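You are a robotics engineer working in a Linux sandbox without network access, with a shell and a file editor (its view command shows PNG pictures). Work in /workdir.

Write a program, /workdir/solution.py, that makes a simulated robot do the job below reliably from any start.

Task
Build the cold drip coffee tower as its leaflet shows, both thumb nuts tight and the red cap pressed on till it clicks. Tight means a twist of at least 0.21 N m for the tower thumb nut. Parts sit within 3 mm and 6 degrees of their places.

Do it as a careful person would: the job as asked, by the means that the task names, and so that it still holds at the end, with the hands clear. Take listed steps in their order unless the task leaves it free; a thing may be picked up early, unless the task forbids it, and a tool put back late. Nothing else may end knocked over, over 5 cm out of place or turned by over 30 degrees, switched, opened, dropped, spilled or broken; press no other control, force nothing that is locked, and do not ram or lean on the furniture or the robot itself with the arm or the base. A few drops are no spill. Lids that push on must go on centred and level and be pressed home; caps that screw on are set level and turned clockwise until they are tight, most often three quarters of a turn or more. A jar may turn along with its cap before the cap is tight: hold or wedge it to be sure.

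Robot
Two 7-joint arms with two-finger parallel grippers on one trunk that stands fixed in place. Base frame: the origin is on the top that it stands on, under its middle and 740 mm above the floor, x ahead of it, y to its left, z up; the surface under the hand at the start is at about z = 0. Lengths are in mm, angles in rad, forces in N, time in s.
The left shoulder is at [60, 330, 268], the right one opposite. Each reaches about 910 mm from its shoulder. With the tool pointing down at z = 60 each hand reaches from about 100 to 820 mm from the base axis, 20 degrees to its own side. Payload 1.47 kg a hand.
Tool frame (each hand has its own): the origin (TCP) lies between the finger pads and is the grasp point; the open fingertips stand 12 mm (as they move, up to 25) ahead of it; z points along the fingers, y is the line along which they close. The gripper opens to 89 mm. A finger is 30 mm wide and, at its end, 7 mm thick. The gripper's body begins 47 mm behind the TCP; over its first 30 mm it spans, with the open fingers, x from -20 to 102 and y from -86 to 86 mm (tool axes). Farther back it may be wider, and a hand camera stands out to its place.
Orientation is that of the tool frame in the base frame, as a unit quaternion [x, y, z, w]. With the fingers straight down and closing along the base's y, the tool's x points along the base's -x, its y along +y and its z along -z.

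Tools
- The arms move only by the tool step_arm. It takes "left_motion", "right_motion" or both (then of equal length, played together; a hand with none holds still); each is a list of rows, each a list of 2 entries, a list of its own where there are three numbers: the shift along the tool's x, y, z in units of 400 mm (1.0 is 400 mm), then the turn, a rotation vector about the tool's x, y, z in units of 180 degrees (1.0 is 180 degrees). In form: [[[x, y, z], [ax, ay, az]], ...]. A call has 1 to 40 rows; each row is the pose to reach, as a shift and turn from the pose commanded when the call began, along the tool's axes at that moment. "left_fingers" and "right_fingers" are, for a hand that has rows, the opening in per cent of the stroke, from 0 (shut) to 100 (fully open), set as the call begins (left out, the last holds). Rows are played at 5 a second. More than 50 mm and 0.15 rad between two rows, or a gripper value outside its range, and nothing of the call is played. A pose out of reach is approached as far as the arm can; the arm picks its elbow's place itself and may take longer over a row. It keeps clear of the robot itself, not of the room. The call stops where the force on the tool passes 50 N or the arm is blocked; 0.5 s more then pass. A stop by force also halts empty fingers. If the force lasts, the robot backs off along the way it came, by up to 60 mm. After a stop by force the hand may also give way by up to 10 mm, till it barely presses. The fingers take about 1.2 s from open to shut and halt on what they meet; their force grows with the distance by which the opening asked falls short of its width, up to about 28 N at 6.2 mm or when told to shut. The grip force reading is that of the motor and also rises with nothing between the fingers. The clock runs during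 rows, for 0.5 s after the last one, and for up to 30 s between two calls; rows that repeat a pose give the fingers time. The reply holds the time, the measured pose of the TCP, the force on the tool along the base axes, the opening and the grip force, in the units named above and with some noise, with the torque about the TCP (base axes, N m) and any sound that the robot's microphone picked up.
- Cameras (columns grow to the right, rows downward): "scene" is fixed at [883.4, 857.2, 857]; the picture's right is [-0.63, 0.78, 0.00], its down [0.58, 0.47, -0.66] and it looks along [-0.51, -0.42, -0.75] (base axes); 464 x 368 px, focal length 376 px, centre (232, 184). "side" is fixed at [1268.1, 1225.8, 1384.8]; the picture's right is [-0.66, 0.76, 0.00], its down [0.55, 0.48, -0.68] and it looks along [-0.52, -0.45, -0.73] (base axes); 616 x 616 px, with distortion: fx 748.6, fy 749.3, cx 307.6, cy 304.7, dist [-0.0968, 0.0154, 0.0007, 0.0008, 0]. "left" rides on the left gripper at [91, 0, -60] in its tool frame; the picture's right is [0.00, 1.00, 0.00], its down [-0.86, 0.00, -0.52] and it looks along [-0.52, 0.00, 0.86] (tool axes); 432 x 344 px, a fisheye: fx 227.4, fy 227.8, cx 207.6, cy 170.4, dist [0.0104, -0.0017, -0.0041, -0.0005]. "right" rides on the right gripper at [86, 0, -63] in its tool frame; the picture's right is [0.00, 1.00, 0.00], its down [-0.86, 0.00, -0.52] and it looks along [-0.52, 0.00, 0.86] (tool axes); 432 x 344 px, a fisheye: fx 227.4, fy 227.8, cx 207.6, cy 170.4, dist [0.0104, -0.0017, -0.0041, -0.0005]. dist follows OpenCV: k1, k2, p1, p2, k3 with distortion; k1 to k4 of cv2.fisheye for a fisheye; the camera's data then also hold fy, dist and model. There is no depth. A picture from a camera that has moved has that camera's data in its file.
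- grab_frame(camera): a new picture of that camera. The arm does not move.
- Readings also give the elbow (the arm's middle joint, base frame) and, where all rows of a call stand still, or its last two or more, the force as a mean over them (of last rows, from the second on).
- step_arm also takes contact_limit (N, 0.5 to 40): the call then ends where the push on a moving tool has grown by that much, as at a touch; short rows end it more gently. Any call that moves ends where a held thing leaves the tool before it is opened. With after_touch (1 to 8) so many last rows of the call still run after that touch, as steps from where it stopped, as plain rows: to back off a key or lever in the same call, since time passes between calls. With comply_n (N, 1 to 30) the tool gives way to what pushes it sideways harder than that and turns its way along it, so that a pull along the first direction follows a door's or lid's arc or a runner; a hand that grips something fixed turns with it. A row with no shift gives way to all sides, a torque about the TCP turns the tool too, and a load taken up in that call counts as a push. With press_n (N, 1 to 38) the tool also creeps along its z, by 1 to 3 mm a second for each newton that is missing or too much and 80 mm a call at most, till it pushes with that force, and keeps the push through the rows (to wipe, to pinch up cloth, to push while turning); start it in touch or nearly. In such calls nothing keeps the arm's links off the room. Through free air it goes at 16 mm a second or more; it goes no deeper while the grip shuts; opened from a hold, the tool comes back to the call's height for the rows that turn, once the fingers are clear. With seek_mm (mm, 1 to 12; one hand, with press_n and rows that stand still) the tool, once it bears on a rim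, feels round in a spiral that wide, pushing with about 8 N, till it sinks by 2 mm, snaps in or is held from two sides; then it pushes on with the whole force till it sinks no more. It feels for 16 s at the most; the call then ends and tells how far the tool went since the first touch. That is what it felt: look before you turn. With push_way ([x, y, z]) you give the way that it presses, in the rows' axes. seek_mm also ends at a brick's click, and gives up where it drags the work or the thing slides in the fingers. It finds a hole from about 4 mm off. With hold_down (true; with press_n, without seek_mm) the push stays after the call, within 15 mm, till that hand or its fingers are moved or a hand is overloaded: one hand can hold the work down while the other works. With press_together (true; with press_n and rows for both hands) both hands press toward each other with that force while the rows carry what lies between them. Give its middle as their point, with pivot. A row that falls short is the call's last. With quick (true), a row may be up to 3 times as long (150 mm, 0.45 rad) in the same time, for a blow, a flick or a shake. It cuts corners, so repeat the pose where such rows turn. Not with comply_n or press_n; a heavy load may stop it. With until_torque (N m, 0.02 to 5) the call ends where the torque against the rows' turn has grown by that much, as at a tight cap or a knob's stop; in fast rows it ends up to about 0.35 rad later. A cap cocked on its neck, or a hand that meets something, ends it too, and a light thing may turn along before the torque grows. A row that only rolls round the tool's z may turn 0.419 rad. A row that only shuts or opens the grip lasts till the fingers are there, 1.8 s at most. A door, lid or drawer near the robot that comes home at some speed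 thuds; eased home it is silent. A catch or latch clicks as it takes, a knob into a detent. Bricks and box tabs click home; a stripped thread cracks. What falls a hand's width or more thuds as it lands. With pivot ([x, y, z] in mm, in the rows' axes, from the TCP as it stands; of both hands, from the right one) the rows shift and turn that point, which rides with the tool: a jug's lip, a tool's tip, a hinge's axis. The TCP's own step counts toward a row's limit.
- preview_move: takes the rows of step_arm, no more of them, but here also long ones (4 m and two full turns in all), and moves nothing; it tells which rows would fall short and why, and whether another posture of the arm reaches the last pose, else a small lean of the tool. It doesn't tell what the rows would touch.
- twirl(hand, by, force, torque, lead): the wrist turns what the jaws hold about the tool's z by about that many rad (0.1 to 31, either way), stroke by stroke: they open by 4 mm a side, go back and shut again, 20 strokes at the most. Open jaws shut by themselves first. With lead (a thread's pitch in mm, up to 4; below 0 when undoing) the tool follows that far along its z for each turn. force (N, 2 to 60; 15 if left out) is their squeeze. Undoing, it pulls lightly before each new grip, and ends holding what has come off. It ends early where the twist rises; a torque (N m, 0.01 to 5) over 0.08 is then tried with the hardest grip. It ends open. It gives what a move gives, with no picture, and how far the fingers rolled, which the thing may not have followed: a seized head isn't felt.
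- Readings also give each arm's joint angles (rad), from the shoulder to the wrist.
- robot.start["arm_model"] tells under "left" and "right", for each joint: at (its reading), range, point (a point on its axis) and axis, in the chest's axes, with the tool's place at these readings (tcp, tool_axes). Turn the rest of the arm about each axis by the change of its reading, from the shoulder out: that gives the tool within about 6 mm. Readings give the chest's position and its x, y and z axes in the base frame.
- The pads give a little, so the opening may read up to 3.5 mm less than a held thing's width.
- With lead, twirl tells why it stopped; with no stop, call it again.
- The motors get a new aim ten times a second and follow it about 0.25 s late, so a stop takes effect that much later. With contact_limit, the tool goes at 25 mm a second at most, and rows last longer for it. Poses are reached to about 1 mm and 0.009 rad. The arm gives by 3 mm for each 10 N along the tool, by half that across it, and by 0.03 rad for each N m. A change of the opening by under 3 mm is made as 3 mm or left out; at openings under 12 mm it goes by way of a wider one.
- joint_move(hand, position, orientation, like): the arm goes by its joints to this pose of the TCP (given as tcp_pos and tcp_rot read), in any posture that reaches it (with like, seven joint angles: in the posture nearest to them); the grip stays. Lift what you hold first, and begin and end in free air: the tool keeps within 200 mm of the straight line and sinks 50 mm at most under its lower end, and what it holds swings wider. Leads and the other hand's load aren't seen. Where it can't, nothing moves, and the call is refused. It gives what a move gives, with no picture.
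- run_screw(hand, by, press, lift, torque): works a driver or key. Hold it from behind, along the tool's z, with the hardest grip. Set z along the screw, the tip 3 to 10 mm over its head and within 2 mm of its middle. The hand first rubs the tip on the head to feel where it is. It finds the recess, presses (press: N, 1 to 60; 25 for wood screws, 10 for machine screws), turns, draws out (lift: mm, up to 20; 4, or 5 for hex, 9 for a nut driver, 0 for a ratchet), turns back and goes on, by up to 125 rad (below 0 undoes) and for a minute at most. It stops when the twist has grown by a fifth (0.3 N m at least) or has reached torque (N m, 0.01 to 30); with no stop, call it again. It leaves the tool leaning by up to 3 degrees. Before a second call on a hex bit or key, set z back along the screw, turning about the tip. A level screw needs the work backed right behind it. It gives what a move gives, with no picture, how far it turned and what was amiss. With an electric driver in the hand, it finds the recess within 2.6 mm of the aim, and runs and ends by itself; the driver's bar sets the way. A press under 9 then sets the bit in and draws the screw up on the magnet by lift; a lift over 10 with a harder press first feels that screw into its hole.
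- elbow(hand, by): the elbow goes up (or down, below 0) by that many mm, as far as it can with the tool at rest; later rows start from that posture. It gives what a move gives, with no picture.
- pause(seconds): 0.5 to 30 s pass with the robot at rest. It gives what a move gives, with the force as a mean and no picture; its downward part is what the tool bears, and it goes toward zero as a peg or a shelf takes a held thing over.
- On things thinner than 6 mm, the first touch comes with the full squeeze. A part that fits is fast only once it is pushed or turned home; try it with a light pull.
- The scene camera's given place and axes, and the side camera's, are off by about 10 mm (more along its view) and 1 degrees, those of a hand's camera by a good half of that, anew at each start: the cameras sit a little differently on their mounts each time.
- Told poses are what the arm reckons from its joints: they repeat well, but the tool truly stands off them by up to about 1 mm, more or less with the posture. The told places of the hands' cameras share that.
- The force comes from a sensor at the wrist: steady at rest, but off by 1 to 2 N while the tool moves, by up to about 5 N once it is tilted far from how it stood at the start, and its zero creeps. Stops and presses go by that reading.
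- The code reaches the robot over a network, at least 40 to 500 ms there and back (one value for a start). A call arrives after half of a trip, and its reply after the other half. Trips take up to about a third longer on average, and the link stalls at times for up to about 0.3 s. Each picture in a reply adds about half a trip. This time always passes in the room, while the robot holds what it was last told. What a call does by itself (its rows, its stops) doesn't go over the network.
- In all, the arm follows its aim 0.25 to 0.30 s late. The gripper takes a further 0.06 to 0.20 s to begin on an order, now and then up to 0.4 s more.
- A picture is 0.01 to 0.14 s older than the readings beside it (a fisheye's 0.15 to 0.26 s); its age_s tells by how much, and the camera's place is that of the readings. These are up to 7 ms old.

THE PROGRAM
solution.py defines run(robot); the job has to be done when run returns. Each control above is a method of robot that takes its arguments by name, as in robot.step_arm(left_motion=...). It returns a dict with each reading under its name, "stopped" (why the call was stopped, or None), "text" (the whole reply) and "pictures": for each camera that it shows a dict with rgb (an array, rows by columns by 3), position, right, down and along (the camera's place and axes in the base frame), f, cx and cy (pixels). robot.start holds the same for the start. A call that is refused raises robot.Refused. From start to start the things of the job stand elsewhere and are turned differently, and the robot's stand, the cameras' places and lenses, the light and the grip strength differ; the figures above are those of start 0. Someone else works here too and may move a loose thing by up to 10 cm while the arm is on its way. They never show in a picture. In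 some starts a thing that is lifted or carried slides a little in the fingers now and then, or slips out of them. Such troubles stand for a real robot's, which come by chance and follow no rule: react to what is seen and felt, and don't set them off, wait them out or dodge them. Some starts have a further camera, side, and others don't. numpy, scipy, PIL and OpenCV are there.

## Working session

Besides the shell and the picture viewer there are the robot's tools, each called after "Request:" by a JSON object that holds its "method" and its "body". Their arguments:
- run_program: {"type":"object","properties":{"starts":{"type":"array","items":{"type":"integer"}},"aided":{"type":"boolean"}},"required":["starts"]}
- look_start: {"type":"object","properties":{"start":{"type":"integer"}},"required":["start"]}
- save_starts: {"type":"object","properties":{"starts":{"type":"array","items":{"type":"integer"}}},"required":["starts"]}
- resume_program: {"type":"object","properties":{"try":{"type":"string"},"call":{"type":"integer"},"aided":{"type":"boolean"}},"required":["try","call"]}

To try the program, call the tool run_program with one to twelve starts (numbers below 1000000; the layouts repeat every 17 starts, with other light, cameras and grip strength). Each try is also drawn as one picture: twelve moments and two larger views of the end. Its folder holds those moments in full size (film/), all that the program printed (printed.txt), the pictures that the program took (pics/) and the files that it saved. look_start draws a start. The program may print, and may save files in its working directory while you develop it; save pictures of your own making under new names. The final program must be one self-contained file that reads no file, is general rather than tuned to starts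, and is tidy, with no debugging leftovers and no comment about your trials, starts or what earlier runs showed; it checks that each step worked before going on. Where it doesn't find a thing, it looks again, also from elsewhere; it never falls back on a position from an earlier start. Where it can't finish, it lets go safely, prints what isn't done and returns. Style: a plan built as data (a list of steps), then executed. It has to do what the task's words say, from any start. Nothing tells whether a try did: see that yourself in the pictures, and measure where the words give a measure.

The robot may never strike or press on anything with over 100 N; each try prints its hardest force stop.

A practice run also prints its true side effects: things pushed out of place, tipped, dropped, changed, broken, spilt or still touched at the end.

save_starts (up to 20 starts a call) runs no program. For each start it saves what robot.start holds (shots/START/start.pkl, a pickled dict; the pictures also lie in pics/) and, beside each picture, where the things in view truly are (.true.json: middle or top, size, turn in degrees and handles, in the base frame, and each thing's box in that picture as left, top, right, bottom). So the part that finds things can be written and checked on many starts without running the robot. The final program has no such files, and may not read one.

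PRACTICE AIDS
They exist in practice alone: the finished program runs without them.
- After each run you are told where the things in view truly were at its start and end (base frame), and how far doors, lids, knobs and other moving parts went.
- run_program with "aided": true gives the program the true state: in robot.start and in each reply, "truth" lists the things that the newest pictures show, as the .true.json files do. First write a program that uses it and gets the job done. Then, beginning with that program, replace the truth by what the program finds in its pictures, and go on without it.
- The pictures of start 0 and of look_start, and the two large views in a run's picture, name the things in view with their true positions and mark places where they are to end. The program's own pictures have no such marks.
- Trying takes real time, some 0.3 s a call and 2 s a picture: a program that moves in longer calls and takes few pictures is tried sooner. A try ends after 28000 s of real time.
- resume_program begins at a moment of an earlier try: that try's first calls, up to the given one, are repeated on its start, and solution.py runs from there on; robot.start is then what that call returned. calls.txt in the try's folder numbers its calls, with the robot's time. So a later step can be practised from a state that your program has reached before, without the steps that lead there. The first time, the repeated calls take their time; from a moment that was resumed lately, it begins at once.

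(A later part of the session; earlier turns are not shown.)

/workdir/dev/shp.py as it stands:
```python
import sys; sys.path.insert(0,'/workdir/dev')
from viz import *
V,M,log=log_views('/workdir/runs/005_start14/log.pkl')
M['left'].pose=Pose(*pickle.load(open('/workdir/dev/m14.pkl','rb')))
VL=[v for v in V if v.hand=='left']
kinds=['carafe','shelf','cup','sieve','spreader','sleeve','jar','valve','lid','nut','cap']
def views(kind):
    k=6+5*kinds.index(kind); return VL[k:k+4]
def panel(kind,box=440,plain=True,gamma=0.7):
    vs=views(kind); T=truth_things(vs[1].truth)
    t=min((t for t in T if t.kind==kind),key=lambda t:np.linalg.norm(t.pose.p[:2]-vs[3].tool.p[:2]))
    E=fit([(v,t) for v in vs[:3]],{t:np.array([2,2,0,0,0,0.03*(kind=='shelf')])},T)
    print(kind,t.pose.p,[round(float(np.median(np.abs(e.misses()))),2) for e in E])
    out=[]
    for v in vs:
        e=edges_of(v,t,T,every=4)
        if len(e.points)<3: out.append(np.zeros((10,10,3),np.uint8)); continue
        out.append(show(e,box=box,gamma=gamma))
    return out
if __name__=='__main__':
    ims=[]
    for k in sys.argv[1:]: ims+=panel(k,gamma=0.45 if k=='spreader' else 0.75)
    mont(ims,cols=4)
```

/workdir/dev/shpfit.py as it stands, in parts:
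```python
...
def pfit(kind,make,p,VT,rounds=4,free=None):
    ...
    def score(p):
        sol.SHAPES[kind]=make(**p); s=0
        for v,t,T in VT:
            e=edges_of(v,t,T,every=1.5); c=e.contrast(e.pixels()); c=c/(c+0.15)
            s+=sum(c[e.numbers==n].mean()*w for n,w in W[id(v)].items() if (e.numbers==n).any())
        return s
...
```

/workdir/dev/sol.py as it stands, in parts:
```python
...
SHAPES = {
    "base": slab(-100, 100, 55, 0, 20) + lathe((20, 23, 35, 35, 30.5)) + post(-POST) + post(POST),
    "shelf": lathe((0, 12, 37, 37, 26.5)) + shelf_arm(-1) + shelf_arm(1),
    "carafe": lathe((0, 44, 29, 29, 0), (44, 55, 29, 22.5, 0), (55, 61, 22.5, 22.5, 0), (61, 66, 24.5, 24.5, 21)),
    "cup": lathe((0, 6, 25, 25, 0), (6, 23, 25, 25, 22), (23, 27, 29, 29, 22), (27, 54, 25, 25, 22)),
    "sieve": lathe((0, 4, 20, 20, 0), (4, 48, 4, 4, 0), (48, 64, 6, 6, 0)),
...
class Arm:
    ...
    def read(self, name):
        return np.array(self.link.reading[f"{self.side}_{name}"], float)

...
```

View /workdir/v/a.png

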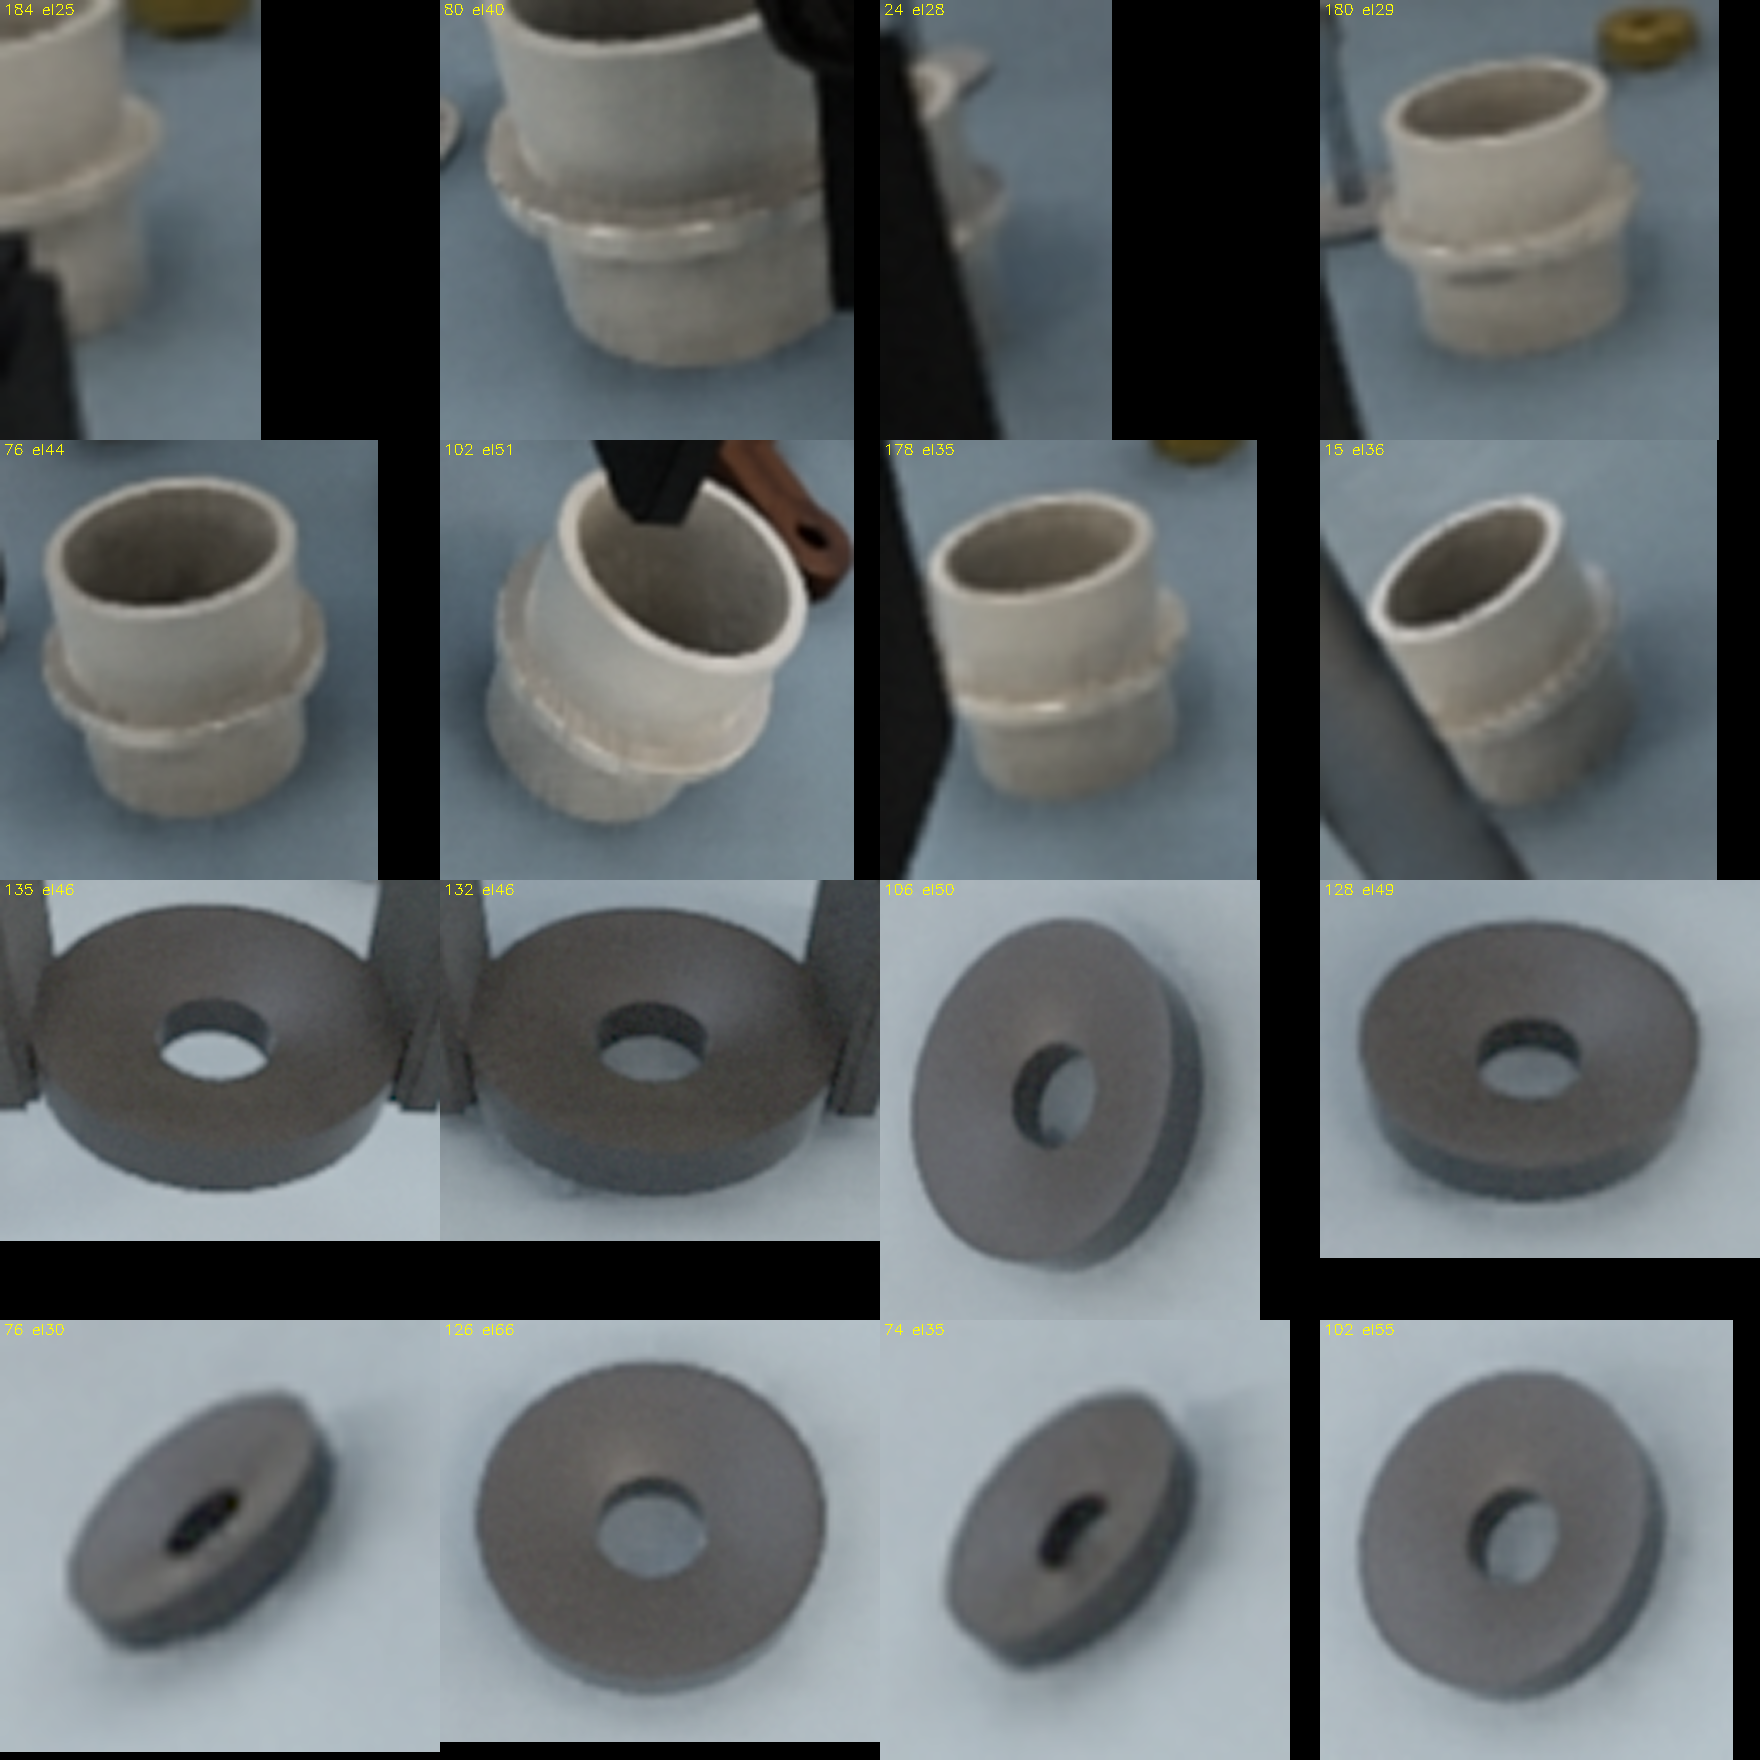

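View /workdir/v/b.png

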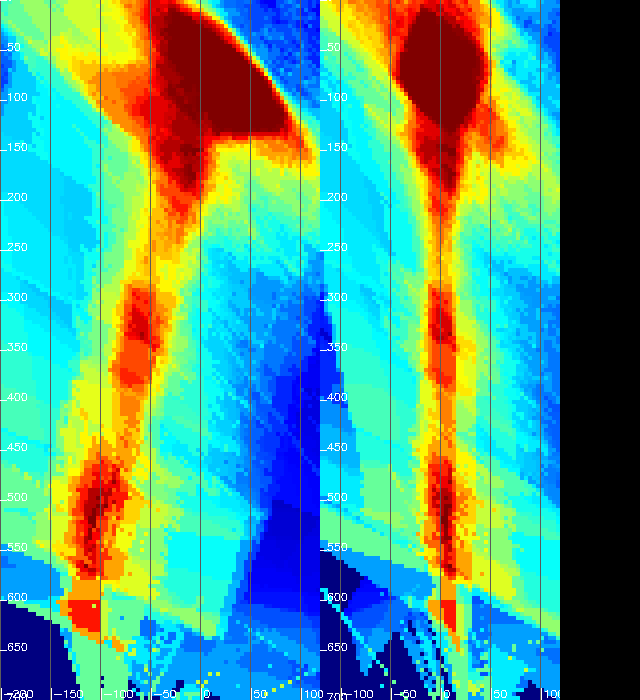

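```bash
cd /workdir/dev; python - <<'E'
s=open('shpfit.py').read()
s=s.replace("        sol.SHAPES[kind]=make(**p); s=0\n","        sh=make(**p); s=0\n        if min(t[2]-t[1] for t in sh.tubes)<0.2: return -1\n        sol.SHAPES[kind]=sh\n")
open('shpfit.py','w').write(s)
E
export OMP_NUM_THREADS=1 OPENBLAS_NUM_THREADS=1
python shpfit.py a cup spreader carafe jar lid > /tmp/a.txt 2>&1 & sleep 1; python shpfit.py b sieve sleeve nut valve cap shelf; wait; cat /tmp/a.txt
```

```text
sieve {'r': 19.75, 'z1': 4.0, 'rs': 3.75, 'z2': 51.0, 'rk': 5.5}
sieve {'r': 19.62, 'z1': 4.0, 'rs': 3.75, 'z2': 50.5, 'rk': 5.38}
sieve {'r': 19.62, 'z1': 4.12, 'rs': 3.75, 'z2': 50.25, 'rk': 5.31}
sieve {'r': 19.62, 'z1': 4.12, 'rs': 3.72, 'z2': 50.13, 'rk': 5.25}
sleeve {'r': 11.0, 'z1': 1.0, 'rt': 7.75, 'rb': 4.5}
sleeve {'r': 11.0, 'z1': 0.25, 'rt': 8.0, 'rb': 4.5}
sleeve {'r': 11.12, 'z1': 0.25, 'rt': 8.0, 'rb': 4.56}
sleeve {'r': 11.12, 'z1': 0.25, 'rt': 8.09, 'rb': 4.56}
nut {'r0': 7.25, 'z1': 5.5, 'r': 15.25, 'rb': 4.25}
nut {'r0': 6.88, 'z1': 5.75, 'r': 15.25, 'rb': 4.25}
nut {'r0': 7.38, 'z1': 5.88, 'r': 15.19, 'rb': 4.19}
nut {'r0': 7.2, 'z1': 5.88, 'r': 15.19, 'rb': 4.19}
valve {'r': 13.5, 'z1': 7.0, 'z2': 21.0, 'rs': 3.75, 'z3': 80.5, 'rt': 2.25}
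valve {'r': 13.62, 'z1': 6.75, 'z2': 23.0, 'rs': 3.75, 'z3': 80.5, 'rt': 1.88}
valve {'r': 13.69, 'z1': 6.25, 'z2': 24.0, 'rs': 3.81, 'z3': 80.0, 'rt': 1.88}
valve {'r': 13.66, 'z1': 5.89, 'z2': 24.36, 'rs': 3.78, 'z3': 79.94, 'rt': 1.84}
cap {'r': 10.5, 'z': 15.0}
cap {'r': 10.5, 'z': 15.0}
cap {'r': 10.5, 'z': 15.0}
cap {'r': 10.5, 'z': 15.06}
shelf {'r': 37.0, 'rb': 25.0, 're': 14.0, 'rh': 4.5, 'h': 11.0, 'z': 11.5}
shelf {'r': 37.0, 'rb': 25.25, 're': 14.0, 'rh': 4.62, 'h': 11.0, 'z': 11.5}
shelf {'r': 37.0, 'rb': 25.25, 're': 14.0, 'rh': 4.62, 'h': 11.0, 'z': 11.5}
shelf {'r': 36.97, 'rb': 25.22, 're': 14.0, 'rh': 4.66, 'h': 10.97, 'z': 11.44}
cup {'r': 24.25, 'rb': 21.0, 'rc': 29.25, 'z0': 26.0, 'z1': 29.0, 'zf': 6.0}
cup {'r': 24.25, 'rb': 20.88, 'rc': 29.25, 'z0': 26.0, 'z1': 29.25, 'zf': 6.0}
cup {'r': 24.25, 'rb': 20.94, 'rc': 29.31, 'z0': 26.12, 'z1': 29.38, 'zf': 6.12}
cup {'r': 24.25, 'rb': 20.88, 'rc': 29.31, 'z0': 26.18, 'z1': 29.32, 'zf': 5.95}
spreader {'rp': 18.0, 'zp': 5.0, 'rh': 8.5, 'zh': 8.5, 'r': 26.0}
spreader {'rp': 17.0, 'zp': 5.0, 'rh': 8.38, 'zh': 8.5, 'r': 26.12}
spreader {'rp': 16.5, 'zp': 5.38, 'rh': 8.44, 'zh': 8.62, 'r': 26.19}
spreader {'rp': 16.26, 'zp': 5.55, 'rh': 8.41, 'zh': 8.69, 'r': 26.16}
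carafe {'r': 29.25, 'z1': 40.0, 'z2': 59.0, 'rn': 24.5, 'z3': 61.0, 'rl': 24.5, 'rb': 22.5}
carafe {'r': 29.25, 'z1': 39.25, 'z2': 60.5, 'rn': 24.5, 'z3': 60.75, 'rl': 24.5, 'rb': 22.38}
carafe {'r': 29.19, 'z1': 39.25, 'z2': 60.5, 'rn': 24.5, 'z3': 60.75, 'rl': 24.5, 'rb': 22.38}
carafe {'r': 29.13, 'z1': 39.19, 'z2': 60.5, 'rn': 24.5, 'z3': 60.87, 'rl': 24.5, 'rb': 22.34}
jar {'r0': 24.5, 'rs': 14.75, 'zs': 7.5, 'z1': 18.0, 'r': 29.25, 'rb': 26.25}
jar {'r0': 24.5, 'rs': 14.75, 'zs': 7.5, 'z1': 18.25, 'r': 29.38, 'rb': 26.25}
jar {'r0': 24.5, 'rs': 14.94, 'zs': 6.75, 'z1': 18.25, 'r': 29.44, 'rb': 26.25}
jar {'r0': 24.47, 'rs': 14.91, 'zs': 6.81, 'z1': 18.37, 'r': 29.47, 'rb': 26.22}
lid {'r0': 24.25, 'z1': 7.0, 'r': 29.0, 'rb': 5.25}
lid {'r0': 24.25, 'z1': 7.0, 'r': 29.0, 'rb': 5.25}
lid {'r0': 24.19, 'z1': 7.0, 'r': 28.94, 'rb': 5.25}
lid {'r0': 24.13, 'z1': 7.0, 'r': 28.94, 'rb': 5.25}
```

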